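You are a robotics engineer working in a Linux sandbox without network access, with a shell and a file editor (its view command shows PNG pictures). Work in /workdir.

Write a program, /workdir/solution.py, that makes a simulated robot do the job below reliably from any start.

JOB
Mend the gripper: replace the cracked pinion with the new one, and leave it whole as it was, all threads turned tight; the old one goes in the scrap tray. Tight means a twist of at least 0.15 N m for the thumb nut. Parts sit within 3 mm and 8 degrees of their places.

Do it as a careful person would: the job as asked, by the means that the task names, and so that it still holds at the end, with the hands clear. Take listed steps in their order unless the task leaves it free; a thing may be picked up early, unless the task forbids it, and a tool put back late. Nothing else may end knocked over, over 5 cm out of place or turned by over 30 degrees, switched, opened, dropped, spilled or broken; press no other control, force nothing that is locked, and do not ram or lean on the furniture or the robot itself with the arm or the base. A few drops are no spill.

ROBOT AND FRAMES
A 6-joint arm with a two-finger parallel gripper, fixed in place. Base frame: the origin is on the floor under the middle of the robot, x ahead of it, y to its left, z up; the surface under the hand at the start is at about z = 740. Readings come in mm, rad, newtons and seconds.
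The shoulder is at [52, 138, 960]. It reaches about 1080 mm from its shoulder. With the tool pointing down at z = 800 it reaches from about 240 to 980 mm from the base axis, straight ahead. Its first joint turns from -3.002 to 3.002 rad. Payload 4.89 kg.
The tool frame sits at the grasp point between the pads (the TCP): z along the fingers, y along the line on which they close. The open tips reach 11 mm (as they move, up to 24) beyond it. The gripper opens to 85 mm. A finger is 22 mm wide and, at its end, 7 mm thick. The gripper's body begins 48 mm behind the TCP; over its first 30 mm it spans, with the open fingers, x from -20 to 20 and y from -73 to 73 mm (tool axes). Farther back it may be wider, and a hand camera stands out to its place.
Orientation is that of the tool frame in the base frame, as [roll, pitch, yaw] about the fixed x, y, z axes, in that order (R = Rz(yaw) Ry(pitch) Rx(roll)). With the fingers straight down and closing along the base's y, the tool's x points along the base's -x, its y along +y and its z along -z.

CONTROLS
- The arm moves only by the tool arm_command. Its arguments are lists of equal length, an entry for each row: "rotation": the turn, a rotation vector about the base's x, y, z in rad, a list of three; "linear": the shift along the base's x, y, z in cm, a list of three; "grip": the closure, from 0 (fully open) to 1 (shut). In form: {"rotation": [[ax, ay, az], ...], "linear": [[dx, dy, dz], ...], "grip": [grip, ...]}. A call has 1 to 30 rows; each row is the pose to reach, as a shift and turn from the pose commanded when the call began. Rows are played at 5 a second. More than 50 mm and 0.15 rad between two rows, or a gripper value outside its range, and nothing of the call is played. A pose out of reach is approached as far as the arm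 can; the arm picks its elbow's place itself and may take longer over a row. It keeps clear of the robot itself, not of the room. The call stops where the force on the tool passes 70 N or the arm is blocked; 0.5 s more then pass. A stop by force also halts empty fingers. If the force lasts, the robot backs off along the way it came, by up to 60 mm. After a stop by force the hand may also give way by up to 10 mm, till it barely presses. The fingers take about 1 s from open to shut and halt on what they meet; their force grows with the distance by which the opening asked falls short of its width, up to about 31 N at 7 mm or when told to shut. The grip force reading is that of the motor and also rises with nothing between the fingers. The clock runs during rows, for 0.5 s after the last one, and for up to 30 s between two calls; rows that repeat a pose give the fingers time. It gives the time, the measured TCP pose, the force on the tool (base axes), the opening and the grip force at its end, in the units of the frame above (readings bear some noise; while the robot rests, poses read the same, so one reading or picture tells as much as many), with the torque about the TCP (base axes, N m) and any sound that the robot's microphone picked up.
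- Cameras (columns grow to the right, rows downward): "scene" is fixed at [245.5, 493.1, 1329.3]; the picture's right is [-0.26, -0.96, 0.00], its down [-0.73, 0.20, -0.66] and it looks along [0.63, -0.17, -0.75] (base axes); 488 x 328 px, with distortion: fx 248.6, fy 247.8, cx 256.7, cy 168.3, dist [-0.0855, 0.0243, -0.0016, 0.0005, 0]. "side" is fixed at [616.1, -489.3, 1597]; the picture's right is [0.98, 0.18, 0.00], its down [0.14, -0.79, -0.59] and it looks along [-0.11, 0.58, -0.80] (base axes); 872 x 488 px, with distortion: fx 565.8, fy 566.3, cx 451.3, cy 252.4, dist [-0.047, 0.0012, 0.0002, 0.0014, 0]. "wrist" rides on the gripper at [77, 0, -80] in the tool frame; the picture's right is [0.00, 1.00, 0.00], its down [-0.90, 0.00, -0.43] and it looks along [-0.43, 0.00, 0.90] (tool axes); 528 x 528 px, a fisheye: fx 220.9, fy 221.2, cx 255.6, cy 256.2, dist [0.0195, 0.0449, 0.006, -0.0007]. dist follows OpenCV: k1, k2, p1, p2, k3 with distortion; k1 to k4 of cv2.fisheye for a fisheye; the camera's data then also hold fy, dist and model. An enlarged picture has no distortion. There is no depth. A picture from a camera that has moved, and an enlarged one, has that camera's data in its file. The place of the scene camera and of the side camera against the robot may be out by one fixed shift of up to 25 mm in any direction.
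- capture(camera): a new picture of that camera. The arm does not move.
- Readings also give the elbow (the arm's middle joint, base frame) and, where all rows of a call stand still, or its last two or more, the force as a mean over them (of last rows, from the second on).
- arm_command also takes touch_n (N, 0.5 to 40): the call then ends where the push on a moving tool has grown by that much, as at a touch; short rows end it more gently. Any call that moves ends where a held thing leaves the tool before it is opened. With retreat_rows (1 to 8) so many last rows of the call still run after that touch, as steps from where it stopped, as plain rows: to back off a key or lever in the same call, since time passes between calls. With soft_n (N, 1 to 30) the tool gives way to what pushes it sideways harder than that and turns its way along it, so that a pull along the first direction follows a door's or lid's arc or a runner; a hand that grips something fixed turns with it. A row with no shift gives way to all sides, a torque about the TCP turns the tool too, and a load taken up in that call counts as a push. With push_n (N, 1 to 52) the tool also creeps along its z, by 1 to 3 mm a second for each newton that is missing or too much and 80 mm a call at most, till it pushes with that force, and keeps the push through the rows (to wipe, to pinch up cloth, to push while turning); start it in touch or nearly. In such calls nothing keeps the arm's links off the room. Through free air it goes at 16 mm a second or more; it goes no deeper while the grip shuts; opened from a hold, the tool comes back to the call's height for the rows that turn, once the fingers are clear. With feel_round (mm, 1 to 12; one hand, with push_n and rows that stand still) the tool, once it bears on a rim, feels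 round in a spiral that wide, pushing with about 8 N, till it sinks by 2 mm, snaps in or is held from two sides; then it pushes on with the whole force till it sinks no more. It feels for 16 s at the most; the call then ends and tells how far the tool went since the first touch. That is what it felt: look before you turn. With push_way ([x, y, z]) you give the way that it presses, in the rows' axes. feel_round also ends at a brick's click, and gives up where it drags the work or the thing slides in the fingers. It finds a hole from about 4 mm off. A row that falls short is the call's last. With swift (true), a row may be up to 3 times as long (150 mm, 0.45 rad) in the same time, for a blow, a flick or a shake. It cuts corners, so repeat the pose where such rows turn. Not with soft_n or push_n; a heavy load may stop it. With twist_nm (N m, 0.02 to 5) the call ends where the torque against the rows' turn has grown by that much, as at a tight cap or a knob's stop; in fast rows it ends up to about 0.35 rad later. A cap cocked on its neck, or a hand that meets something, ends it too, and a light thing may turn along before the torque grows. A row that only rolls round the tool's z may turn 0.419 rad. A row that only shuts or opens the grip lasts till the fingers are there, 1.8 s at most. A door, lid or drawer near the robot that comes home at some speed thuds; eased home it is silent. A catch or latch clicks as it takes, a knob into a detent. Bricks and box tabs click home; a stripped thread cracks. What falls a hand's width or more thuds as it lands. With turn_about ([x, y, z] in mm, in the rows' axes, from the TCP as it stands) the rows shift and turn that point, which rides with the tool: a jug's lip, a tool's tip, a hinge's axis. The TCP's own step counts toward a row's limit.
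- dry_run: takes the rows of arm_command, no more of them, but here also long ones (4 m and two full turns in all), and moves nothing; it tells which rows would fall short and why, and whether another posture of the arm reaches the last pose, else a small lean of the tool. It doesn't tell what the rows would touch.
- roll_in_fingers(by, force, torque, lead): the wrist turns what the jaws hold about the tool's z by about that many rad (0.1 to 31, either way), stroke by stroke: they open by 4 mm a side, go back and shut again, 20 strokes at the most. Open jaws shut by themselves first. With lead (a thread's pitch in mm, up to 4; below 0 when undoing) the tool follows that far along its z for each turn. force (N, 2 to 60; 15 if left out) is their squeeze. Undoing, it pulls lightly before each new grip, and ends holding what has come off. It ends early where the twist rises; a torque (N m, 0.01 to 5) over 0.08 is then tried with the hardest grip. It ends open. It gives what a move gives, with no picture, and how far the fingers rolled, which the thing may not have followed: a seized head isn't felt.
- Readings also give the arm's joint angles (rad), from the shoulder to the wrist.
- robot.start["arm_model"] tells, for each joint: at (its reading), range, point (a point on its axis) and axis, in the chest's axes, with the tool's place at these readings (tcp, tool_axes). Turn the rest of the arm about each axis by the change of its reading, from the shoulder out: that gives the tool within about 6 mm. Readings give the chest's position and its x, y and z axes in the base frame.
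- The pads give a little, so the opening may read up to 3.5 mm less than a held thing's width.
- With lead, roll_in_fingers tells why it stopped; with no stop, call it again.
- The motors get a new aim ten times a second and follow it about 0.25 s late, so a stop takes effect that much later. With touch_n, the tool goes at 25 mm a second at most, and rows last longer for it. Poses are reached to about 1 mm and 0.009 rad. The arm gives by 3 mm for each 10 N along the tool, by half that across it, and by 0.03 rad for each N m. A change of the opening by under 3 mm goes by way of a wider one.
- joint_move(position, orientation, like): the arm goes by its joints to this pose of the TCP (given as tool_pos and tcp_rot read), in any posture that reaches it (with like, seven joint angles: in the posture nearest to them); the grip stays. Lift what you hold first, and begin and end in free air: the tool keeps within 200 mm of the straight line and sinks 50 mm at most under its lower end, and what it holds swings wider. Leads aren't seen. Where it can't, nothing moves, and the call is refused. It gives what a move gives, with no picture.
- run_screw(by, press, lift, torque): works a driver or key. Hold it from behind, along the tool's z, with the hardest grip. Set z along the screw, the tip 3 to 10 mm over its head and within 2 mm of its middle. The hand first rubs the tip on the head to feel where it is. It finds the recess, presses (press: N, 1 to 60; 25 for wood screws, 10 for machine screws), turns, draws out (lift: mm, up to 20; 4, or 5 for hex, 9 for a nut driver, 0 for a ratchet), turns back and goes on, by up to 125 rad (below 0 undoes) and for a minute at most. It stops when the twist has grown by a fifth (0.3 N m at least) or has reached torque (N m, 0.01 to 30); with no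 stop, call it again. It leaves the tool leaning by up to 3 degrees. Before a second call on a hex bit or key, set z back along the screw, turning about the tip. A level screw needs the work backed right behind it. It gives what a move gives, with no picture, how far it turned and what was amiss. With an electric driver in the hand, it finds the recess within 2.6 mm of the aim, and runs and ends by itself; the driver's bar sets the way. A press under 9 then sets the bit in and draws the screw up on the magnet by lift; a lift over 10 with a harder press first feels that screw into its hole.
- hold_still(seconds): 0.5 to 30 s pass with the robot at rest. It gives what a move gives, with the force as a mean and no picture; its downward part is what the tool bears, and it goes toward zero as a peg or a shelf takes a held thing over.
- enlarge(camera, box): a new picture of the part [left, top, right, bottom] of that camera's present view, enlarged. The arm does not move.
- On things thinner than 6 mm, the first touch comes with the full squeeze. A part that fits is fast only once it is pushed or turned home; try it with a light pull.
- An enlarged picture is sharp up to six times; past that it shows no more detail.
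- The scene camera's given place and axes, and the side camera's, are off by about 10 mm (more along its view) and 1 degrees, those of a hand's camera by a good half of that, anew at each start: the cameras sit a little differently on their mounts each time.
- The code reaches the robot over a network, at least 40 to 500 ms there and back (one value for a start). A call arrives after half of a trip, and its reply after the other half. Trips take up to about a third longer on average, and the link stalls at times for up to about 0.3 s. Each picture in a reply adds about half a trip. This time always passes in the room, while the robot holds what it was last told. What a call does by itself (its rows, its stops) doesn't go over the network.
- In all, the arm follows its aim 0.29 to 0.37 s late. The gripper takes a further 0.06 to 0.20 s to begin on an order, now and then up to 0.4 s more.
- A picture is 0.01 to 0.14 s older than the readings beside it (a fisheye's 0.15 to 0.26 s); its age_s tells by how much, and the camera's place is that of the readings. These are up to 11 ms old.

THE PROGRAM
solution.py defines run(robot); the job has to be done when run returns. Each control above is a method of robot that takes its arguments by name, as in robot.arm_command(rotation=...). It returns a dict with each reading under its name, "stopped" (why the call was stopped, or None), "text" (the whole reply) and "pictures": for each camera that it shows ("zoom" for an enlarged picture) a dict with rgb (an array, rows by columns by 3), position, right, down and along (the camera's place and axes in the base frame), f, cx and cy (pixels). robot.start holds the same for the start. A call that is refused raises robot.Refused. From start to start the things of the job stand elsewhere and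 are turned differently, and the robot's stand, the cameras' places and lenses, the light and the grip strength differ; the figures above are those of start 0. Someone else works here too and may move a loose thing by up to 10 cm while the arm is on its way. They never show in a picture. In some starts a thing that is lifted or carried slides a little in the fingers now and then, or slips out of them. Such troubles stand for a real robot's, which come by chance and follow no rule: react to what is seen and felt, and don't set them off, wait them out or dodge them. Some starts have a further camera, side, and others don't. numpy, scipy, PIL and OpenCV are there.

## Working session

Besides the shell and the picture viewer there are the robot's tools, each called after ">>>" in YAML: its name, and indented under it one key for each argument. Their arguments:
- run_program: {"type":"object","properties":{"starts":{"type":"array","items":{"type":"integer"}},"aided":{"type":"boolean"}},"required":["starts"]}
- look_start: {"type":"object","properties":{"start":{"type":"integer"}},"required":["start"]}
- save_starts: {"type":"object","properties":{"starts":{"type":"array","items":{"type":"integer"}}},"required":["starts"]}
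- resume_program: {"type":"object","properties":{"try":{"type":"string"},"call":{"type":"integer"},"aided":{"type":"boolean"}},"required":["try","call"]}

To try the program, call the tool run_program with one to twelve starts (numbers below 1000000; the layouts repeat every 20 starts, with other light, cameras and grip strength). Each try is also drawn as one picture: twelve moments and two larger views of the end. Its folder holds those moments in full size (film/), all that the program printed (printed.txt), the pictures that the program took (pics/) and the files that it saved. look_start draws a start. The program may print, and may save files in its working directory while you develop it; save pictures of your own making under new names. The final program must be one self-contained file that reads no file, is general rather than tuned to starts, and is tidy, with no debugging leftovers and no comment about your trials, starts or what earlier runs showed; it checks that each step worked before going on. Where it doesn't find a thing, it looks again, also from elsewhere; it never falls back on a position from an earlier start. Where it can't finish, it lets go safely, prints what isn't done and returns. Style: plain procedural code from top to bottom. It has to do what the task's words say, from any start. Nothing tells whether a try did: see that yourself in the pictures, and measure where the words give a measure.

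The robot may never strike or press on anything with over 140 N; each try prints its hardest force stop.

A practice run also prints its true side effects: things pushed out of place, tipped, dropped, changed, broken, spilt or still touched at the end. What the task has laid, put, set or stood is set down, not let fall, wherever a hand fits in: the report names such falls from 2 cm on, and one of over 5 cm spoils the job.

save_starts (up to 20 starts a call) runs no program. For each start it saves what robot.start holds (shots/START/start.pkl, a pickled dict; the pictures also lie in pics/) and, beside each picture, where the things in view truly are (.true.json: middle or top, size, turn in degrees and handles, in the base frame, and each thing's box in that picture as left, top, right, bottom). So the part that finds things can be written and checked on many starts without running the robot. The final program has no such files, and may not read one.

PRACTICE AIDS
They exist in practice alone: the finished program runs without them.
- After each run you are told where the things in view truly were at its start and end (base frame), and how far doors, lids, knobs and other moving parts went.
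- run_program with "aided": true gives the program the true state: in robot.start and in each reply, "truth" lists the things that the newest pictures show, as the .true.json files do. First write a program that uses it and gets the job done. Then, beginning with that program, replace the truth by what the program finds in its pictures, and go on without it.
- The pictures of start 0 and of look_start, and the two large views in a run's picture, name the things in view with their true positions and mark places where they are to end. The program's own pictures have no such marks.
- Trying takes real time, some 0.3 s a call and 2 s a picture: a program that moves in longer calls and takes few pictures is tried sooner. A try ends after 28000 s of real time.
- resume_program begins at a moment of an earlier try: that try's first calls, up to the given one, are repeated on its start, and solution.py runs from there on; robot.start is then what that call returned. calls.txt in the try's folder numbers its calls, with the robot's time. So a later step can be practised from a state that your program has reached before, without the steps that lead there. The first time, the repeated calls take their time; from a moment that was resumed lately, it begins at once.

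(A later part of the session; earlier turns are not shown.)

View /workdir/runs/015_start6/film.png

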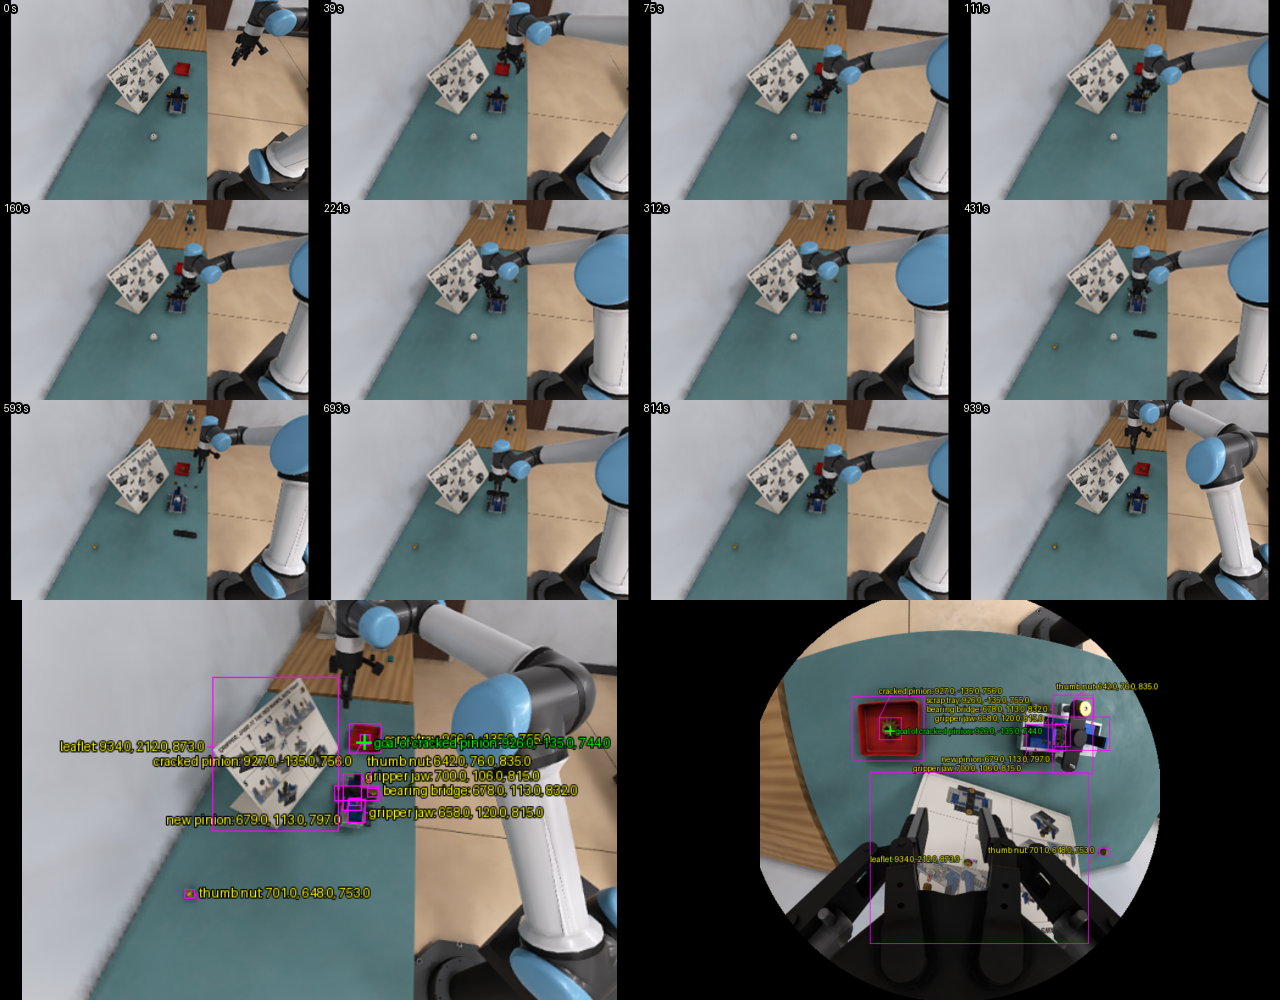

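```bash
cd /workdir && cat mk.sh dbg.py && sed -n 1,450p main.py
```

```text
#!/bin/bash
cd /workdir
if [ "$1" = final ]; then grep -v '^\s*note(' main.py > solution.py; else cat main.py dbg.py $1 > solution.py; fi
python -c "import solution" && wc -l solution.py


def note(*a):
    np.set_printoptions(precision=2, suppress=True, linewidth=250)
    f = lambda x: round(float(x), 2) if isinstance(x, (float, np.floating)) else x
    with open("log.txt", "a") as out:
        print(f"[{S.reply['clock']}]", *[f(x) for x in a], file=out)
"""Replace the cracked pinion of a rack-and-pinion gripper.

Lengths are in mm and angles in rad. The "work frame" has its origin on the table under the
pinion's shaft, x along the racks and y along the bearing bridge, away from the robot.
A part's "foot" is the middle of its underside.
"""
import itertools
from types import SimpleNamespace

import cv2
import numpy as np
from scipy.ndimage import map_coordinates
from scipy.optimize import least_squares, minimize
from scipy.spatial.transform import Rotation

TABLE_GUESS = 740.0
TIP = 24.0                      # how far the nearly shut finger tips reach beyond the TCP
TRAVEL = 165.0                  # the TCP's height over the table when the hand goes empty
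LOW, HIGH = 40.0, 113.0         # the heights at which a carried part clears loose things, and the gripper
LANE = 40.0                     # the hand travels and turns on the robot's side of this y, clear of the leaflet
THREAD_LEAD, THREAD_LENGTH = 1.0, 6.0
DOWN = Rotation.from_matrix(np.diag([-1.0, 1.0, -1.0]))
UP = np.array([0.0, 0.0, 1.0])

# The red marks in the work frame: two on the housing, then the two on the jaws.
MARKS = np.array([[-63.0, -34.35, 55.0], [63.0, 34.35, 55.0], [-63.0, -26.2, 55.0], [63.0, 26.2, 55.0]])

S = SimpleNamespace()           # the robot, its last reply, its commanded pose and what has been measured


class Trouble(Exception):
    """A step has failed and cannot be made good."""


class Slipped(Trouble):
    """The part is no longer in the fingers."""


def unit(angle):
    return np.array([np.cos(angle), np.sin(angle), 0.0])


def wrap(angle, period=2 * np.pi):
    return (angle + period / 2) % period - period / 2


def work(x, y, z):
    """A point of the work frame, in the base frame."""
    return S.origin + x * unit(S.heading) + y * unit(S.heading + np.pi / 2) + z * UP


def in_work(points):
    """Points of the base frame, in the work frame."""
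    return (points - S.origin) @ Rotation.from_rotvec(S.heading * UP).as_matrix()


# ---------------------------------------------------------------- the parts

def ring(radius, z, count=40, x=0.0):
    """Edge samples round a circle: rows of a point and the edge's direction there."""
    turn = (np.arange(count) + 0.5) * 2 * np.pi / count
    cos, sin, zero = np.cos(turn), np.sin(turn), np.zeros(count)
    return np.c_[x + radius * cos, radius * sin, zero + z, -sin, cos, zero]


def lines(a, b, count, copies):
    """Edge samples along a line and its mirror image, repeated evenly round the z axis."""
    a, b = np.array(a, float), np.array(b, float)
    line = np.c_[np.linspace(a, b, count), np.tile((b - a) / np.linalg.norm(b - a), (count, 1))]
    both = np.r_[line, line * [1, -1, 1, 1, -1, 1]].reshape(-1, 3)
    return np.concatenate([Rotation.from_rotvec(2 * np.pi * k / copies * UP).apply(both).reshape(-1, 6)
                           for k in range(copies)])


# width: between the fingers; tip: the finger tips' height over the foot; post: the height of the shaft
# or stud that it goes over; approach: the hand's yaw at the seat, in the work frame; hold: the part's
# yaw in the hand; period: the turn after which it looks the same, 0 if it is round.
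NUT = dict(width=26, radius=13, height=15.3, tip=3.0, post=102, approach=np.pi / 4, hold=0, period=0,
           edges=np.r_[ring(3.37, 15.3), ring(12.4, 15.3, 60), ring(13, 14.7)])
BRIDGE = dict(width=36, radius=68, height=20, tip=1.2, post=102, approach=np.pi / 2, hold=0, period=np.pi,
              edges=np.r_[ring(3.5, 6, 24, 52), ring(3.5, 6, 24, -52), ring(16, 19.4, 24),
                          lines((22, 18, 6), (50, 18, 6), 10, 2), lines((66, 1, 6), (66, 4, 6), 4, 2)])
BEARING = dict(width=22, radius=11, height=9, tip=1.5, post=92, approach=np.pi / 4, hold=0, period=0,
               edges=np.r_[ring(4.55, 9, 24), ring(6.4, 9), ring(8.8, 9, 60), ring(11, 8.3)])
BUSH = dict(width=17, radius=8.5, height=12, tip=2.0, post=92, approach=np.pi / 4, hold=0, period=0,
            edges=np.r_[ring(4.6, 12), ring(7.8, 12), ring(8.5, 11.3)])
PINION = dict(width=22, radius=21, height=24, tip=13.0, post=92, approach=np.pi / 4, hold=np.pi / 4, period=np.pi / 2,
              edges=np.r_[lines((4.6, 0.4, 24), (4.6, 4, 24), 8, 4), ring(11, 23.4), ring(11, 10, 24), ring(14, 10, 24),
                          lines((15, 2.35, 10), (17.5, 2.05, 10), 2, 12), lines((18.5, 1.8, 10), (20.4, 1.1, 10), 2, 12)])


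def new_part(name, kind, y, z):
    """A part whose seat is at (0, y, z) in the work frame.

    foot and yaw tell where it lies and how the hand is to take it; held is its pose in the fingers.
    """
    part = SimpleNamespace(name=name, seat=work(0, y, z), seated=True, held=None, bias=np.zeros(6),
                           threaded=kind is NUT, **kind)
    part.foot, part.yaw = part.seat, S.heading + part.approach
    S.parts.append(part)
    return part


# ---------------------------------------------------------------- moving

def attitude(yaw, lean=(0, 0, 0)):
    """Fingers down and turned by yaw, then leant by a rotation vector. At yaw 0 the camera is on the -x side."""
    return Rotation.from_rotvec(lean) * Rotation.from_rotvec(yaw * UP) * DOWN


def tool_pose():
    return np.array(S.reply["tool_pos"], float), Rotation.from_euler("xyz", S.reply["tcp_rot"])


def neutral_yaw():
    """The yaw at which the wrist's last joint is in the middle of its range."""
    return S.reply["joint angles"][0]


def adopt_pose():
    """Take the measured pose as the commanded one."""
    S.pos, rot = tool_pose()
    axis = np.cross(-UP, rot.apply(UP))
    S.lean = axis * np.arctan2(np.linalg.norm(axis), -rot.apply(UP)[2]) / max(np.linalg.norm(axis), 1e-9)
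    yaw = (Rotation.from_rotvec(-S.lean) * rot * DOWN.inv()).as_rotvec()[2]
    about = neutral_yaw() - S.reply["joint angles"][-1]
    S.yaw = about + wrap(yaw - about)


def play(rows, **options):
    """Run through rows of (place, yaw, lean). Returns why the arm stopped short, or None."""
    for first in range(0, len(rows), 30):
        batch, back = rows[first:first + 30], attitude(S.yaw, S.lean).inv()
        S.reply = S.robot.arm_command(
            rotation=[(attitude(*row[1:]) * back).as_rotvec().tolist() for row in batch],
            linear=[((row[0] - S.pos) / 10).tolist() for row in batch], grip=[S.grip] * len(batch), **options)
        S.pos, S.yaw, S.lean = batch[-1]
        if S.reply["stopped"]:
            note("stop", S.reply["stopped"], in_work(tool_pose()[0]), S.reply["grip_width"]) if "as much as was asked" not in S.reply["stopped"] else 0
            adopt_pose()
        if S.holding and S.reply["grip_width"] < S.holding.width - 5:
            raise Slipped(f"the {S.holding.name} slipped out of the fingers")
        if S.reply["stopped"]:
            return S.reply["stopped"]
    return None


def move(pos=None, yaw=None, lean=None, width=None, step=40.0, turn=0.14, rest=0, **options):
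    """Go straight to a pose and an opening; what is left out stays. Returns why it stopped short, or None."""
    shift = np.zeros(3) if pos is None else pos - S.pos
    spin = 0.0 if yaw is None else yaw - S.yaw
    tilt = np.zeros(3) if lean is None else np.array(lean, float) - S.lean
    if width is not None:
        S.grip = float(np.clip(1 - width / 85.0, 0, 1))
    count = int(max(1, np.ceil(np.linalg.norm(shift) / step), np.ceil(np.hypot(spin, np.linalg.norm(tilt)) / turn)))
    shares = np.r_[np.arange(1, count + 1) / count, np.ones(rest)]
    return play([(S.pos + s * shift, S.yaw + s * spin, S.lean + s * tilt) for s in shares], **options)


def go(*pose, **options):
    """A move through free air, which has to arrive."""
    for _ in range(2):
        why = move(*pose, **options)
        if not why:
            return
    raise Trouble(f"the arm was stopped on its way: {why}")


def settle(pos, yaw=None, lean=None):
    """Go to a pose and take out what the arm falls short of it."""
    yaw, lean = S.yaw if yaw is None else yaw, S.lean if lean is None else lean
    go(pos, yaw, lean)
    for _ in range(3):
        at, rot = tool_pose()
        if np.abs(at - pos).max() < 0.45 and (rot * attitude(yaw, lean).inv()).magnitude() < 0.007:
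            return
        adopt_pose()
        S.pos, S.yaw, S.lean = 0.8 * S.pos + 0.2 * pos, 0.8 * S.yaw + 0.2 * yaw, 0.8 * S.lean + 0.2 * np.array(lean)
        go(pos, yaw, lean)


def travel(point, height=TRAVEL, yaw=None, width=None):
    """Bring the TCP so high over the table above the point: up first, and along the lane."""
    yaw = S.yaw if yaw is None else yaw
    (x0, y0, z0), (x1, y1, _) = in_work(S.pos), in_work(point)
    level = max(z0, height)
    if z0 < level - 3:
        go(work(x0, y0, level))
    if np.hypot(x1 - x0, y1 - y0) > 40:
        if y0 > LANE + 15:
            go(work(x0, LANE, level))
        if y1 > LANE + 15:
            go(work(x1, LANE, level), yaw, (0, 0, 0))
    if level > height + 3:
        go(work(x1, y1, level), yaw, (0, 0, 0))
    go(work(x1, y1, height), yaw, (0, 0, 0), width=width, rest=2)


def feel_down(depth, force=4.0):
    """Lower the hand by at most depth, on past mere rubs, till it bears on something. Returns whether it does."""
    goal, reached = S.pos - depth * UP, np.inf
    while move(goal, step=4, touch_n=force):
        note("touch", in_work(S.pos), S.reply["force"])
        if S.pos[2] > reached - 0.4:
            return True
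        reached = S.pos[2]
    return False


# ---------------------------------------------------------------- pictures

def placed(picture):
    """The picture with the place that the wrist camera has now."""
    pos, rot = tool_pose()
    return dict(picture, tool=(pos, rot), position=pos + rot.apply(S.mount[0]), axes=rot.as_matrix() @ S.mount[1])


def project(view, points):
    local = (np.asarray(points, float) - view["position"]) @ view["axes"]
    if view.get("model") == "fisheye":
        off = np.maximum(np.hypot(local[..., 0], local[..., 1]), 1e-9)
        angle = np.arctan2(off, local[..., 2])
        bent = angle * (1 + sum(k * angle ** (2 * i + 2) for i, k in enumerate(view["dist"])))
        flat = local[..., :2] * (bent / off)[..., None]
    else:
        flat = local[..., :2] / np.maximum(local[..., 2:], 1e-6)
    return flat * [view["f"], view.get("fy", view["f"])] + [view["cx"], view["cy"]]


def on_plane(view, pixels, z):
    """Where pixels of an enlarged picture lie on the level plane at height z."""
    flat = (np.asarray(pixels, float) - [view["cx"], view["cy"]]) / view["f"]
    rays = np.concatenate([flat, np.ones_like(flat[..., :1])], -1) @ view["axes"].T
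    return view["position"] + rays * (z - view["position"][2]) / rays[..., 2:]


def capture():
    return placed(S.robot.capture(camera="wrist")["pictures"]["wrist"])


def enlarge(point, radius):
    """An enlarged wrist picture of what lies within radius of the point."""
    lens = placed(S.lens)
    u, v = project(lens, point)
    half = lens["f"] * np.arctan(radius / np.linalg.norm(point - lens["position"]))
    rows, columns = lens["rgb"].shape[:2]
    box = [max(u - half, 0), max(v - half, 0), min(u + half, columns), min(v + half, rows)]
    return placed(S.robot.enlarge(camera="wrist", box=[int(round(b)) for b in box])["pictures"]["zoom"])


def camera_over(point, height, yaw, lean=(0, 0, 0)):
    """The TCP place that puts the camera so high over the point, along the tool's axis."""
    return point - attitude(yaw, lean).apply(S.mount[0] + height * UP)


def plan_view(view, centre, half, scale):
    """Redraw a picture as seen from above on the level plane through centre.

    Returns the colours, which cells the camera saw past the hand, and each cell's place.
    """
    ticks = np.arange(-half, half + scale / 2, scale)
    places = np.dstack([*np.meshgrid(ticks, ticks), np.zeros((len(ticks),) * 2)]) + centre
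    pixels = project(view, places).astype(np.float32)
    colours = cv2.remap(view["rgb"], pixels[..., 0], pixels[..., 1], cv2.INTER_LINEAR).astype(np.float32)
    rows, columns = view["rgb"].shape[:2]
    local = (places - view["position"]) @ view["axes"]
    seen = (pixels > 0).all(-1) & (pixels[..., 0] < columns - 1) & (pixels[..., 1] < rows - 1)
    seen &= (local[..., 2] > 0.5 * np.linalg.norm(local, axis=-1)) & (local[..., 1] < 0.1 * local[..., 2])
    return colours, seen, places


def table_map(view, centre, half=260, scale=2.0):
    """A plan view that tells which cells show bare table, and how far each lies from anything else."""
    colours, seen, places = plan_view(view, centre, half, scale)
    shade = np.log(cv2.GaussianBlur(colours, (0, 0), 0.8) + 6)
    tint = shade[..., ::2] - shade[..., 1:2]
    if S.table_tint is None:
        S.table_tint = np.median(tint[seen], 0)
    near = seen & (np.linalg.norm(tint - S.table_tint, axis=-1) < 0.18)
    usual = np.median(tint[near], 0) if near.any() else S.table_tint
    bare = seen & (np.linalg.norm(tint - usual, axis=-1) < 0.18)
    room = scale * cv2.distanceTransform(np.pad(bare, 1).astype(np.uint8), cv2.DIST_L2, 5)[1:-1, 1:-1]
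    return SimpleNamespace(eye=view["position"], seen=seen, places=places, bare=bare, room=room, scale=scale)


def fit_edges(view, edges, frame, guess, spans):
    """Fit a part's edges to a picture.

    A pose is a shift and turns about x, y and z within frame (a place and a rotation). It is sought
    up to spans from guess. Returns the best pose and how well it fits, from about 0 to 1.
    """
    guess, spans = np.array(guess, float), np.array(spans, float)
    pixels_per_mm = view["f"] / np.linalg.norm(frame[0] + frame[1].apply(guess[:3]) - view["position"])
    camera = dict(view, position=frame[1].inv().apply(view["position"] - frame[0]),
                  axes=frame[1].inv().as_matrix() @ view["axes"])
    image = np.log(view["rgb"].astype(np.float32) + 20)

    def scorer(blur):
        sigma = max(blur * pixels_per_mm, 1.0)
        smooth = cv2.GaussianBlur(image, (0, 0), sigma)
        gx, gy = (cv2.Sobel(smooth, cv2.CV_32F, dx, 1 - dx) * sigma / 8 for dx in (1, 0))
        xx, yy, xy = (gx * gx).sum(2), (gy * gy).sum(2), (gx * gy).sum(2)
        norm = (np.sqrt(xx + yy) + 0.06) * (np.sqrt(xx + yy) + 0.005)
        fields = (xx - yy) / norm, 2 * xy / norm

        def score(poses):
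            turned = Rotation.from_euler("XYZ", poses[:, 3:]).as_matrix().transpose(0, 2, 1)
            points = edges[:, :3] @ turned + poses[:, None, :3]
            at = project(camera, points)
            du, dv = np.moveaxis(project(camera, points + 0.1 * edges[:, 3:] @ turned) - at, -1, 0)
            a, b = (map_coordinates(field, [at[..., 1], at[..., 0]], order=1) for field in fields)
            return ((a * (dv * dv - du * du) - b * 2 * du * dv) / (du * du + dv * dv)).mean(1)
        return score

    free = spans > 0
    size = np.abs(edges[:, :2]).max()
    steps = np.r_[[0.7] * 3, [min(0.12, 1.5 / size)] * 2, 0.7 / size]
    ticks = [np.linspace(-s, s, 2 * int(s / d) + 1) if s >= d else [0.0] for s, d in zip(spans, steps)]
    grid = guess + np.array(list(itertools.product(*ticks)))
    rough, sharp = scorer(0.4), scorer(0.13)
    values = np.concatenate([rough(chunk) for chunk in np.array_split(grid, len(grid) // 2000 + 1)])
    simplex = np.r_[np.zeros((1, free.sum())), np.eye(free.sum())]
    fits = []
    for pose in grid[np.argsort(-values)[:3]]:
        for score, stride in ((rough, 0.7), (sharp, 0.3)):
            basis = np.diag(steps * stride)[free]
            best = minimize(lambda q: -score((pose + q @ basis)[None])[0], simplex[0], method="Nelder-Mead",
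                            options=dict(initial_simplex=simplex, xatol=0.03, fatol=1e-3))
            pose = pose + best.x @ basis
        fits.append((pose, -best.fun))
    return max(fits, key=lambda fit: fit[1])


# ---------------------------------------------------------------- finding the gripper

def red_marks(view):
    """The middles, in pixels, of the small red patches in an enlarged picture."""
    red, green, blue = cv2.GaussianBlur(view["rgb"].astype(np.float32), (0, 0), 0.7).transpose(2, 0, 1)
    mask = (red > 1.45 * green + 8) & (red > 1.15 * blue + 8) & (green < 1.3 * blue + 10)
    count, labels, stats, middles = cv2.connectedComponentsWithStats(mask.astype(np.uint8))
    found = []
    for i in range(1, count):
        depth = (on_plane(view, middles[i], S.origin[2] + MARKS[0, 2]) - view["position"]) @ view["axes"][:, 2]
        if 2 < stats[i, 4] * (depth / view["f"]) ** 2 < 35:
            weight = cv2.dilate((labels == i).astype(np.uint8), np.ones((5, 5))) * np.clip(red - green - 5, 0, None)
            moments = cv2.moments(weight)
            found.append([moments["m10"] / moments["m00"], moments["m01"] / moments["m00"]])
    return np.array(found).reshape(-1, 2)


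def match_marks(view):
    """The gripper's middle and heading from its two pairs of red marks, or None."""
    spots = on_plane(view, red_marks(view), S.origin[2] + MARKS[0, 2])
    pairs = [((a + b) / 2, a - b) for a, b in itertools.combinations(spots, 2) if 5 < np.linalg.norm(a - b) < 12]
    half = MARKS[1::2, :2].mean(0)
    for (a, across), (b, _) in itertools.combinations(pairs, 2):
        heading = np.arctan2(*(a - b)[1::-1]) - np.arctan2(half[1], half[0])
        if abs(np.linalg.norm(a - b) / (2 * np.linalg.norm(half)) - 1) < 0.12 and abs(across @ unit(heading)) < 4:
            return (a + b) / 2 - MARKS[0, 2] * UP, heading
    return None


def blue_places(view):
    """Places with about as much deep blue as the two jaws show, the likeliest first."""
    colours, seen, places = plan_view(view, np.r_[view["position"][:2], TABLE_GUESS + 60], 550, 2.5)
    red, green, blue = colours.transpose(2, 0, 1)
    density = cv2.GaussianBlur((seen & (blue > 1.5 * green + 5) & (blue > 2.2 * red + 5)).astype(np.float32), (0, 0), 22)
    found = []
    while density.max() > 0.015 and len(found) < 3:
        found.append(places.reshape(-1, 3)[density.argmax()])
        density[np.linalg.norm(places - found[-1], axis=-1) < 160] = 0
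    return found


def find_gripper():
    """Look from high up for the blue jaws, and set the work frame roughly by the red marks."""
    high = TABLE_GUESS + 360
    go(np.r_[S.pos[:2], high], lean=(0, 0, 0))
    for reach, bearing in ((680, 0.1), (620, 0.6), (680, -0.4), (820, 0.2), (480, 0.2)):
        go(reach * unit(bearing) + high * UP, bearing, rest=1)
        for place, yaw in itertools.product(blue_places(capture()), (bearing, bearing + 0.8)):
            go(camera_over(place, high + 80 - place[2], yaw), yaw, rest=1)
            match = match_marks(enlarge(place, 125))
            if match:
                S.origin = match[0]
                across = np.arctan2(S.origin[1], S.origin[0]) - np.pi / 2
                S.heading = across + wrap(match[1] - across, np.pi)
                return
    raise Trouble("the gripper was not found")


def calibrate():
    """Fit the work frame and the camera's mount to the red marks as seen from several sides."""
    sightings = []
    for x, height, turn, tilt in ((100, 290, 0, 0), (-100, 290, 0, 0), (0, 215, 0, -0.4), (0, 215, 0, 0.4),
                                  (0, 190, 1.5, 0), (0, 190, 0, 0), (0, 190, -1.5, 0), (0, 320, -1.5, 0),
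                                  (0, 200, -2.3, 0)):
        yaw, lean = S.heading + np.pi / 2 + turn, tilt * unit(S.heading + np.pi / 2)
        go(camera_over(work(x, 0, MARKS[0, 2]), height, yaw, lean), yaw, lean, rest=3)
        view = enlarge(work(0, 0, MARKS[0, 2]), 95)
        match = match_marks(view)
        if match:
            pixels, turned = red_marks(view), Rotation.from_rotvec((S.heading + wrap(match[1] - S.heading, np.pi)) * UP)
            expected = project(view, match[0] + turned.apply(MARKS))
            sightings.append((view, pixels[np.linalg.norm(pixels - expected[:, None], axis=-1).argmin(1)]))
    if len(sightings) < 6:
        raise Trouble("the gripper's red marks were seen too seldom to measure its place")

    def mount(q):
        return S.mount[0] + q[:3], S.mount[1] @ Rotation.from_rotvec(q[3:6] / 100).as_matrix()

    def misfit(q):
        place, axes = mount(q)
        marks = MARKS + np.r_[np.zeros(6), q[10:16]].reshape(4, 3)
        marks = S.origin + q[6:9] + Rotation.from_rotvec((S.heading + q[9] / 100) * UP).apply(marks)
        errors = [q[:3] / 30, q[3:6] / 5, q[10:16] / 2]
        for view, pixels in sightings:
            pos, rot = view["tool"]
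            lens = dict(view, position=pos + rot.apply(place), axes=rot.as_matrix() @ axes)
            errors.append((project(lens, marks) - pixels).ravel())
        return np.concatenate(errors)

    fit = least_squares(misfit, least_squares(misfit, np.zeros(16)).x, loss="soft_l1", f_scale=0.7)
    S.mount, S.origin, S.heading = mount(fit.x), S.origin + fit.x[6:9], S.heading + fit.x[9] / 100
    note("calibration", len(sightings), fit.x, fit.fun.std(), "ERR", wrap(S.origin[:2] - [572.79, 148.4], 35.355), S.origin[2] - 740, np.degrees(S.heading) + 45)
    if np.median(np.abs(fit.fun)) > 1.5:
        raise Trouble("the pictures of the gripper's red marks do not agree")


def jaws_at_marks():
    """Whether each jaw's red mark stands by the housing's."""
    yaw = S.heading + np.pi / 2
    for height in (200, 260):
        travel(camera_over(work(0, 0, 0), 0, yaw), MARKS[0, 2] + height - 80, yaw)
        view = enlarge(work(0, 0, MARKS[0, 2]), 95)
        spots = in_work(on_plane(view, red_marks(view), S.origin[2] + MARKS[0, 2]))
        note("marks", spots)
        if len(spots) and np.linalg.norm(spots - MARKS[:, None], axis=-1).min(1).max() < 2.5:
            return True
    return False


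# ---------------------------------------------------------------- finding things on the table

def survey(point, height=TRAVEL + 100):
    """A map of the table round the point, which the camera sees clear of the hand and of what it holds."""
    yaw = S.heading + np.pi / 2
    x, y, _ = in_work(point)
    travel(work(x, min(y + 100, LANE + 40), 0), height, yaw)
    return table_map(capture(), work(x, y, 0), height + 60)
```

```bash
cd /workdir && sed -n 450,920p main.py
```

```text
    return table_map(capture(), work(x, y, 0), height + 60)


def lookouts(first):
    """Places to survey: round the likeliest, then all along the table."""
    x, y, _ = in_work(first)
    places = [work(x, y, 0), work(x, y - 100, 0)] + [work(x, -40, 0) for x in (-220, -420, 0, 220, 420)]
    return [place for place in places if 330 < np.linalg.norm(place[:2]) < 900]


def blobs(plan):
    """The cells of each thing that stands by itself on the table."""
    count, labels = cv2.connectedComponents(np.pad(~plan.bare, 1, constant_values=True).astype(np.uint8))
    return [labels[1:-1, 1:-1] == i for i in range(1, count) if i != labels[0, 0]]


def sight(part, span=5.0, any_turn=False):
    """From above the part's last known place, measure its place and turn. Returns whether it is there."""
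    travel(part.foot, TRAVEL, part.yaw, width=part.width + 14)
    view = enlarge(part.foot + part.height / 2 * UP, part.radius + span + 8)
    turns = part.period / 2 if any_turn else 0.08 * bool(part.period)
    pose, score = fit_edges(view, part.edges, (part.foot, Rotation.from_rotvec(part.yaw * UP)),
                            [0, 0, 0, 0, 0, part.hold], [span, span, 0, 0, 0, turns])
    note("sight", part.name, in_work(part.foot), pose, score)
    if score < 0.35:
        return False
    part.foot = part.foot + Rotation.from_rotvec(part.yaw * UP).apply(pose[:3])
    part.yaw += pose[5] - part.hold
    return True


def roomiest_yaw(part, plan):
    """Of the ways to take the part, the one that keeps the fingers, the hand and its camera most in the clear."""
    free = plan.bare | ~plan.seen | (np.linalg.norm(plan.places - part.foot, axis=-1) < part.radius + 12)
    room = plan.scale * (cv2.distanceTransform(free.astype(np.uint8), cv2.DIST_L2, 5)
                         - cv2.distanceTransform((~free).astype(np.uint8), cv2.DIST_L2, 5))
    outline = np.array([[110, 0, 0], [80, 35, 0], [80, -35, 0], [0, 80, 0], [0, -80, 0], [0, 40, 0], [0, -40, 0]])

    def merit(yaw):
        cells = ((part.foot + attitude(yaw).apply(outline) - plan.places[0, 0]) / plan.scale)[:, 1::-1]
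        return min(map_coordinates(room, cells.T, order=1, mode="nearest").min(), 25) - 4 * abs(yaw - usual)

    usual, period = S.heading + part.approach, part.period or np.pi / 8
    yaws = neutral_yaw() + wrap(part.yaw + np.arange(0, 2 * np.pi - 0.01, period) - neutral_yaw())
    return max((yaw for yaw in yaws if abs(yaw - neutral_yaw()) < 2.7), key=merit)


def search(part):
    """Find the part on the table and choose how to take it."""
    last = part.foot
    others = [other.foot for other in S.parts if other is not part]
    for point in lookouts(last):
        plan = survey(point)
        middles = [plan.places[cells].mean(0) for cells in blobs(plan)
                   if 0.4 < cells.sum() * plan.scale ** 2 / (np.pi * part.radius * max(part.width / 2, min(part.radius, 21))) < 3]
        note("blobs", [in_work(m) for m in middles])
        for middle in sorted(middles, key=lambda m: (min(np.linalg.norm(m - o) for o in others) < 15, np.linalg.norm(m - last))):
            toward = plan.eye - middle
            part.foot, part.yaw = middle + toward * [1, 1, 0] * part.height / 2 / toward[2], S.heading + np.pi / 2
            if sight(part, 7.0, any_turn=True):
                part.yaw = roomiest_yaw(part, plan)
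                return
    part.foot = last
    raise Trouble(f"the {part.name} was not found")


def free_spot(part, wish):
    """A bare place on the table near the wish, within easy reach and with room for the hand, to put the part down."""
    need = part.width / 2 + 38
    for x, y in (wish, (-wish[0], wish[1]), (-350, -30), (350, -30)):
        plan = survey(work(x, y, 0))
        along = np.round((part.radius - part.width / 2) * unit(S.heading + np.pi / 2)[1::-1] / plan.scale).astype(int)
        room = np.min([np.roll(plan.room, side * along, (0, 1)) for side in (-1, 0, 1)], 0)
        local, reach = in_work(plan.places), np.linalg.norm(plan.places[..., :2], axis=-1)
        good = (room > need) & (380 < reach) & (reach < 900) & (local[..., 1] < LANE) & (np.abs(local[..., 0]) > 175)
        if good.any():
            cost = np.linalg.norm(plan.places - work(x, y, 0), axis=-1) - 2 * np.minimum(room, need + 10)
            return plan.places[good][cost[good].argmin()]
    raise Trouble(f"there is no free place for the {part.name}")


def tray_in(view):
    """The middle of the red tray and the heading of its long side, as the picture shows them, or None."""
    colours, seen, places = plan_view(view, np.r_[view["position"][:2], S.origin[2] + 28], 420, 2.0)
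    red, green, blue = colours.transpose(2, 0, 1)
    mask = (seen & (red > 1.8 * green + 5) & (red > 1.6 * blue + 5) & (green < 1.4 * blue + 8)).astype(np.uint8)
    for outline in cv2.findContours(cv2.morphologyEx(mask, cv2.MORPH_CLOSE, np.ones((5, 5))), cv2.RETR_EXTERNAL, cv2.CHAIN_APPROX_SIMPLE)[0]:
        middle, sides, angle = cv2.minAreaRect(places[outline[:, 0, 1], outline[:, 0, 0], :2].astype(np.float32))
        if min(sides) > 90 and max(sides) < 165:
            note("tray", in_work(np.r_[middle, 740]), sides, angle)
            return np.r_[middle, S.origin[2]], np.radians(angle + 90 * (sides[0] < sides[1]))
    return None


def find_tray():
    """The tray, as seen last from nearly above it."""
    yaw = S.heading + np.pi / 2
    for x in (300, 0, -250, 420, -420):
        point = work(x, LANE, 0)
        for height in (TRAVEL + 130, TRAVEL + 50):
            travel(point * np.r_[[min(1, 900 / np.linalg.norm(point[:2]))] * 2, 1], height, yaw)
            tray = tray_in(capture())
            if not tray:
                break
            point = tray[0] + 80 * unit(yaw)
        else:
            return tray
    raise Trouble("the scrap tray was not found")


# ---------------------------------------------------------------- handling

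def look_in_hand(part, standing=False):
    """Measure the part's pose in the fingers, which it may have slid in.

    While it is still standing where it was taken, its height is known, which shows the measurement's bias.
    """
    pos, rot = tool_pose()
    frame = (pos, rot * DOWN)
    view = enlarge(pos + frame[1].apply(part.held[:3] + part.height / 2 * UP), min(part.radius + 14, 72))
    far = Rotation.from_rotvec(part.hold * UP).apply(part.edges[:, :3])[:, 0] > -4
    edges = part.edges[~(far & (part.edges[:, 2] < part.tip))]
    turns = {np.pi / 2: 0.1, np.pi: 0.005}.get(part.period, 0)
    guess = np.r_[0, 0, -TIP - part.tip, 0, 0, part.hold]
    level = fit_edges(view, edges, frame, guess, [8, 0.6, 8, 0, 0, turns])
    if standing:
        guess[2] = part.foot[2] - pos[2]
        part.held, score = fit_edges(view, edges, frame, guess, [8, 0.6, 0, 0, 0, turns])
        part.bias = np.clip(level[0] - part.held, -2, 2) * [1, 0, 1, 0, 0, 0]
        note("standing", part.name, part.held[:3] - guess[:3], np.degrees(part.held[5]), score, "bias", part.bias[:3], "foot", in_work(foot_in_hand(part)))
        return
    tilted = fit_edges(view, edges, frame, guess, [8, 0.6, 8, 0, 0.25, turns])
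    note("in hand", part.name, (level[0] - part.bias - part.held)[:3], np.degrees(level[0][5]), level[1], "|", (tilted[0] - part.bias - part.held)[:3], np.degrees(tilted[0][4:]), tilted[1])
    pose, score = tilted if abs(tilted[0][4]) > 0.04 and tilted[1] > level[1] + 0.04 else level
    if score < 0.25:
        raise Trouble(f"the {part.name} cannot be made out in the fingers")
    part.held = pose - part.bias


def pose_for(part, foot, yaw):
    """The hand's place, yaw and lean that put the held part upright with its foot there."""
    yaw = yaw - (part.held[5] - part.hold)
    lean = -part.held[4] * unit(yaw + np.pi / 2)
    return foot - (attitude(yaw, lean) * DOWN).apply(part.held[:3]), yaw, lean


def foot_in_hand(part):
    pos, rot = tool_pose()
    return pos + (rot * DOWN).apply(part.held[:3])


def close_on(part):
    """Shut the fingers. Returns whether they hold something as wide as the part."""
    go(width=0)
    if S.reply["finger_force"] < 15:
        go(rest=2)
    if not -3.5 < S.reply["grip_width"] - part.width < 2:
        return False
    S.holding, part.held = part, np.r_[0, 0, -TIP - part.tip, 0, 0, part.hold]
    return True


def let_go(part, gap=14):
    S.holding = None
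    go(width=part.width + gap)
    if S.reply["grip_width"] < part.width + gap / 2:
        go(rest=2)


def reach_for(part):
    """From above, bring the open fingers down round the part. Returns whether nothing was in their way."""
    grasp = part.foot + (TIP + part.tip) * UP
    above = part.height - part.tip + 5
    go(grasp + (above + 8) * UP, part.yaw, width=part.width + 14)
    settle(grasp + above * UP)
    if feel_down(above):
        if S.pos[2] > grasp[2] + 2:
            return False
        go(S.pos + 1.5 * UP)
    else:
        settle(grasp)
    return True


def lift(part):
    """Draw the held part straight up, off its shaft or studs if it is on them."""
    clear = max(S.origin[2] + part.post * part.seated - foot_in_hand(part)[2], 0) + 5
    if move(S.pos + clear * UP, step=4, touch_n=15):
        raise Trouble(f"the {part.name} does not come off")
    part.seated = False


def take(part):
    """Pick the part up from its seat or from the table."""
    for _ in range(5):
        if part.seated:
            travel(part.foot, TRAVEL, part.yaw, width=part.width + 14)
        elif not sight(part):
            search(part)
            continue
        if reach_for(part) and close_on(part):
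            look_in_hand(part, standing=True)
            if part.seated and part.threaded:
                unscrew(part)
            lift(part)
            return
        let_go(part)
    raise Trouble(f"the {part.name} could not be picked up")


def way_out(part, place):
    """The corners of the way from the part's seat to a place, out between jaw and pillar and round the housing."""
    (x, y), seat = place, in_work(part.seat)[:2]
    side, lane = np.copysign(1, x), 65 if seat[1] > 20 else -90
    corner = [(140 * side, lane)] if abs(x) > 140 or y * lane < 0 else []
    return [seat, (62 * side, lane)] + corner + [place]


def carry(part, foot, yaw, lean=(0, 0, 0)):
    """Bring the held part above foot, gently and no higher than need be."""
    start, end = in_work(foot_in_hand(part)), in_work(foot)
    corners = [start[:2], end[:2]]
    if np.linalg.norm((foot_in_hand(part) - part.seat)[:2]) < 10 < np.linalg.norm((foot - part.seat)[:2]):
        corners[1:] = way_out(part, end[:2])[1:]
    elif np.linalg.norm((foot - part.seat)[:2]) < 10 < np.linalg.norm((foot_in_hand(part) - part.seat)[:2]):
        corners = way_out(part, start[:2])[::-1]
    track = np.concatenate([np.linspace(a, b, int(np.linalg.norm(np.subtract(b, a)) / 4) + 2)
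                            for a, b in zip(corners, corners[1:])])
    run = np.r_[0, np.cumsum(np.linalg.norm(np.diff(track, axis=0), axis=1))]
    gap = np.abs(track) - [0, part.radius - part.width / 2]
    near = ((np.linalg.norm(np.maximum(gap - [92, 38], 0), axis=1) < 38)
            | (np.linalg.norm(np.maximum(gap - [10, 62], 0), axis=1) < 50))
    heights = (np.where(near, HIGH, LOW) - 1.5 * np.abs(run - run[:, None])).max(1)
    points = np.r_[[start], np.c_[track, heights]]
    length = np.r_[0, np.cumsum(np.linalg.norm(np.diff(points, axis=0), axis=1))]
    count = int(max(length[-1] / 10, abs(yaw - S.yaw) / 0.12, 8)) + 1
    rows = []
    for share in np.r_[np.arange(1, count + 1) / count, 1, 1]:
        point = work(*(np.interp(share * length[-1], length, axis) for axis in points.T))
        hand = S.yaw + share * (yaw - S.yaw), S.lean + share * (np.array(lean) - S.lean)
        rows.append((point - (attitude(*hand) * DOWN).apply(part.held[:3]), *hand))
    why = play(rows)
    if why:
        raise Trouble(f"the arm was stopped while it carried the {part.name}: {why}")


def lowest(part):
    """The height of the held part's foot, or of the finger tips where they stand out below it."""
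    return min(foot_in_hand(part)[2], tool_pose()[0][2] - TIP)


def set_down(part, foot):
    """Stand the held part there. Returns False, with the part still held, if it meets anything higher."""
    yaw, reach = S.heading + np.pi / 2, np.linalg.norm(foot[:2])
    lean = np.clip((reach - 940) / 260, 0, 0.6) * np.cross(foot * [1, 1, 0] / reach, UP)
    carry(part, foot, yaw, lean)
    look_in_hand(part)
    highest = foot[2] + 4 + part.radius * np.linalg.norm(lean)
    if not feel_down(foot_in_hand(part)[2] - foot[2] + 10) or lowest(part) > highest:
        go(S.pos + LOW * UP, step=10)
        return False
    note("down", part.name, in_work(foot_in_hand(part)))
    part.foot, part.yaw = np.r_[foot_in_hand(part)[:2], foot[2]], yaw
    let_go(part)
    go(S.pos + 30 * UP, step=15)
    return True


def park(part, wish):
    """Take the part off the gripper and stand it on the table."""
    spot = free_spot(part, wish)
    take(part)
    for _ in range(3):
        if set_down(part, spot):
            return
        spot = free_spot(part, wish)
    raise Trouble(f"the {part.name} could not be put down")


def spot_in_tray():
    """The place on the tray's floor that is as near its middle as the arm easily reaches."""
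    middle, heading = find_tray()
    grid = np.array(list(itertools.product(np.linspace(-20, 20, 9), np.linspace(-10, 10, 5))))
    spots = middle + grid @ [unit(heading), unit(heading + np.pi / 2)] + 4 * UP
    return spots[np.argmin(np.linalg.norm(grid, axis=1) + 5 * np.maximum(np.linalg.norm(spots[:, :2], axis=1) - 940, 0))]


def scrap(part):
    """Take the part off the gripper and stand it in the tray."""
    spot = spot_in_tray()
    take(part)
    for _ in range(3):
        if set_down(part, spot):
            return
        spot = spot_in_tray()
    raise Trouble(f"the {part.name} could not be put into the tray")


def slide_on(part, height):
    """Lower the held part over its shaft or studs till its foot bears at that height over its seat."""
    yaw = S.heading + part.approach
    carry(part, part.seat, yaw)
    start = np.r_[part.seat[:2], S.origin[2] + part.post + 4]
    for dx, dy, turn in ((0, 0, 0), (0, 0, 0), (1, 0, 0.03), (-1, 0, -0.03), (0, 1, -0.03), (0, -1, 0.03)):
        look_in_hand(part)
        settle(*pose_for(part, start + dx * unit(yaw) + dy * unit(yaw + np.pi / 2), yaw + turn * (part.period == np.pi / 2)))
        bears = feel_down(start[2] - part.seat[2] - height + 8, 5)
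        note("slide", part.name, bears, in_work(foot_in_hand(part)), S.reply["force"])
        if bears and lowest(part) < part.seat[2] + height + 1.5:
            return
        go(*pose_for(part, start + 7 * UP, yaw), step=8, rest=2)
    raise Trouble(f"the {part.name} does not go onto its place")


def fit(part):
    """Take the part from the table and put it on its seat."""
    take(part)
    if part.threaded:
        screw_on(part)
    else:
        slide_on(part, 0)
    let_go(part)
    part.foot, part.yaw, part.seated = part.seat, S.heading + part.approach, True
    go(S.pos + 30 * UP, step=15)


def persist(step, part, *more):
    """Do a step, and begin it again if the part slips out of the fingers."""
    for _ in range(4):
        try:
            return step(part, *more)
        except Slipped:
            S.holding, part.seated = None, False
            part.foot = np.r_[foot_in_hand(part)[:2], S.origin[2]]
            note("SLIP", part.name, in_work(foot_in_hand(part)), S.reply["text"].split("stopped")[-1])
            search(part)
    raise Trouble(f"the {part.name} slips out of the fingers again and again")


# ---------------------------------------------------------------- the thumb nuts

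def stroke_ends():
    """The yaws between which a nut is turned, with the camera kept off the leaflet's side."""
    middle = S.heading + 1.3
    return max(middle - 2.0, neutral_yaw() - 2.8), min(middle + 2.0, neutral_yaw() + 2.8)


def twist(yaw, **options):
    """Turn the held nut to that yaw, following its thread."""
    return move(S.pos + (yaw - S.yaw) / (2 * np.pi) * THREAD_LEAD * UP, yaw, turn=0.4, **options)


def regrip(nut, yaw, height):
    """Open, turn the hand to that yaw, and take hold again of the nut, which stands so high over its seat."""
    let_go(nut, 9)
    go(yaw=yaw, turn=0.4)
    go(nut.seat + (height + TIP + nut.tip) * UP, yaw, (0, 0, 0))
    if not close_on(nut):
        raise Trouble(f"the {nut.name} is not between the fingers")


def unscrew(nut):
    """Undo the held nut stroke by stroke till it follows a light pull."""
    first, last = stroke_ends()
    height = nut.foot[2] - nut.seat[2]
    for _ in range(16):
        start = S.yaw
        twist(last)
        height = min(height + (S.yaw - start) / (2 * np.pi) * THREAD_LEAD, THREAD_LENGTH)
        if height > THREAD_LENGTH - 1:
            move(S.pos + 4 * UP, step=2, rest=4)
            note("pull", height, in_work(tool_pose()[0]), S.reply["mean force"])
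            if S.reply["mean force"][2] > -3:
                return
            go(S.pos - 4 * UP)
        regrip(nut, first, height)
    raise Trouble(f"the {nut.name} does not come off its stud")


def screw_on(nut):
    """Set the held nut on its stud, run it down and tighten it."""
    slide_on(nut, THREAD_LENGTH)
    last, first = stroke_ends()
    height = THREAD_LENGTH
    for _ in range(16):
        start = S.yaw
        met = twist(last, twist_nm=0.12)
        height = max(height + (S.yaw - start) / (2 * np.pi) * THREAD_LEAD, 0)
        if met and height < 1.2:
            break
        regrip(nut, first, height - 0.3)
    else:
        raise Trouble(f"the {nut.name} does not run down its stud")
    regrip(nut, S.heading + nut.approach, 0)
    look_in_hand(nut)
    note("nut foot", in_work(foot_in_hand(nut)))
    if foot_in_hand(nut)[2] > nut.seat[2] + 1.5:
        raise Trouble(f"the {nut.name} has stopped short of the bridge")
    S.holding = None
    for torque in (0.25, 0.21, 0.18, 0.16):
        S.reply = S.robot.roll_in_fingers(by=2, force=20, torque=torque, lead=THREAD_LEAD)
        adopt_pose()
        note("roll", torque, S.reply["fingers rolled"], S.reply["stopped"])
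        if "torque asked" in (S.reply["stopped"] or ""):
            break
    else:
        raise Trouble(f"the {nut.name} did not come tight")


# ---------------------------------------------------------------- the job

def begin(robot):
    S.robot, S.reply, S.grip, S.holding, S.parts, S.table_tint = robot, robot.start, 0.0, None, [], None
    S.origin, S.heading = TABLE_GUESS * UP, 0.0
    adopt_pose()
    pos, rot = tool_pose()
    S.lens = robot.capture(camera="wrist")["pictures"]["wrist"]
    axes = np.array([S.lens["right"], S.lens["down"], S.lens["along"]], float).T
    S.mount = rot.inv().apply(np.array(S.lens["position"]) - pos), rot.inv().as_matrix() @ axes


def run(robot):
    begin(robot)
    try:
        find_gripper()
        calibrate()
        nuts = [new_part("near thumb nut", NUT, -52, 88), new_part("far thumb nut", NUT, 52, 88)]
        stack = [new_part("bearing bridge", BRIDGE, 0, 82), new_part("bearing", BEARING, 0, 81),
                 new_part("spacer bush", BUSH, 0, 69)]
        old, new = new_part("cracked pinion", PINION, 0, 45), new_part("new pinion", PINION, 0, 45)
        new.foot, new.seated = work(-220, 0, 0), False
        search(new)
        for part, wish in zip(nuts + stack, ((240, -110), (190, 35), (-200, -70), (180, -40), (175, -115))):
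            persist(park, part, wish)
        persist(scrap, old)
        persist(fit, new)
        print(jaws_at_marks())
        for part in stack[::-1] + nuts:
            persist(fit, part)
        print(jaws_at_marks())
    except Trouble as trouble:
        print("Not done:", trouble)
```

```bash
cd /workdir; ls runs | tail -40; grep -H "SLIP" runs/*/log.txt | cut -c1-260
```

```text
002_start0
003_start0
004_start0
005_start0
006_start0
007_start0
008_start0
009_start0
010_start0
011_start0
012_start0
012_start1
012_start13
012_start14
012_start16
012_start17
012_start4
012_start9
013_start0
014_start1
014_start10
014_start11
014_start12
014_start2
014_start3
014_start4
014_start5
014_start6
014_start7
014_start8
014_start9
015_start11
015_start13
015_start14
015_start4
015_start6
015_start7
runs/015_start11/log.txt:[993.8] SLIP far thumb nut [ 25.04  55.   112.6 ]  in row 28: the held thing left the tool; the commanded pose is now the measured one
runs/015_start13/log.txt:[363.1] SLIP far thumb nut [ 94.41  65.35 113.39]  in row 13: the held thing left the tool; the commanded pose is now the measured one
runs/015_start13/log.txt:[656.2] SLIP new pinion [-143.03  -64.34   40.4 ]  in row 14: the held thing left the tool; the commanded pose is now the measured one
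runs/015_start13/log.txt:[698.1] SLIP new pinion [-70.03 -89.4   88.4 ]  in row 24: the held thing left the tool; the commanded pose is now the measured one
runs/015_start6/log.txt:[317.7] SLIP far thumb nut [ 61.68  64.47 114.58]  in row 9: the held thing left the tool; the commanded pose is now the measured one
runs/015_start7/log.txt:[376.2] SLIP bearing [ 95.68 -88.82  48.1 ]  in row 22: the held thing left the tool; the commanded pose is now the measured one
```

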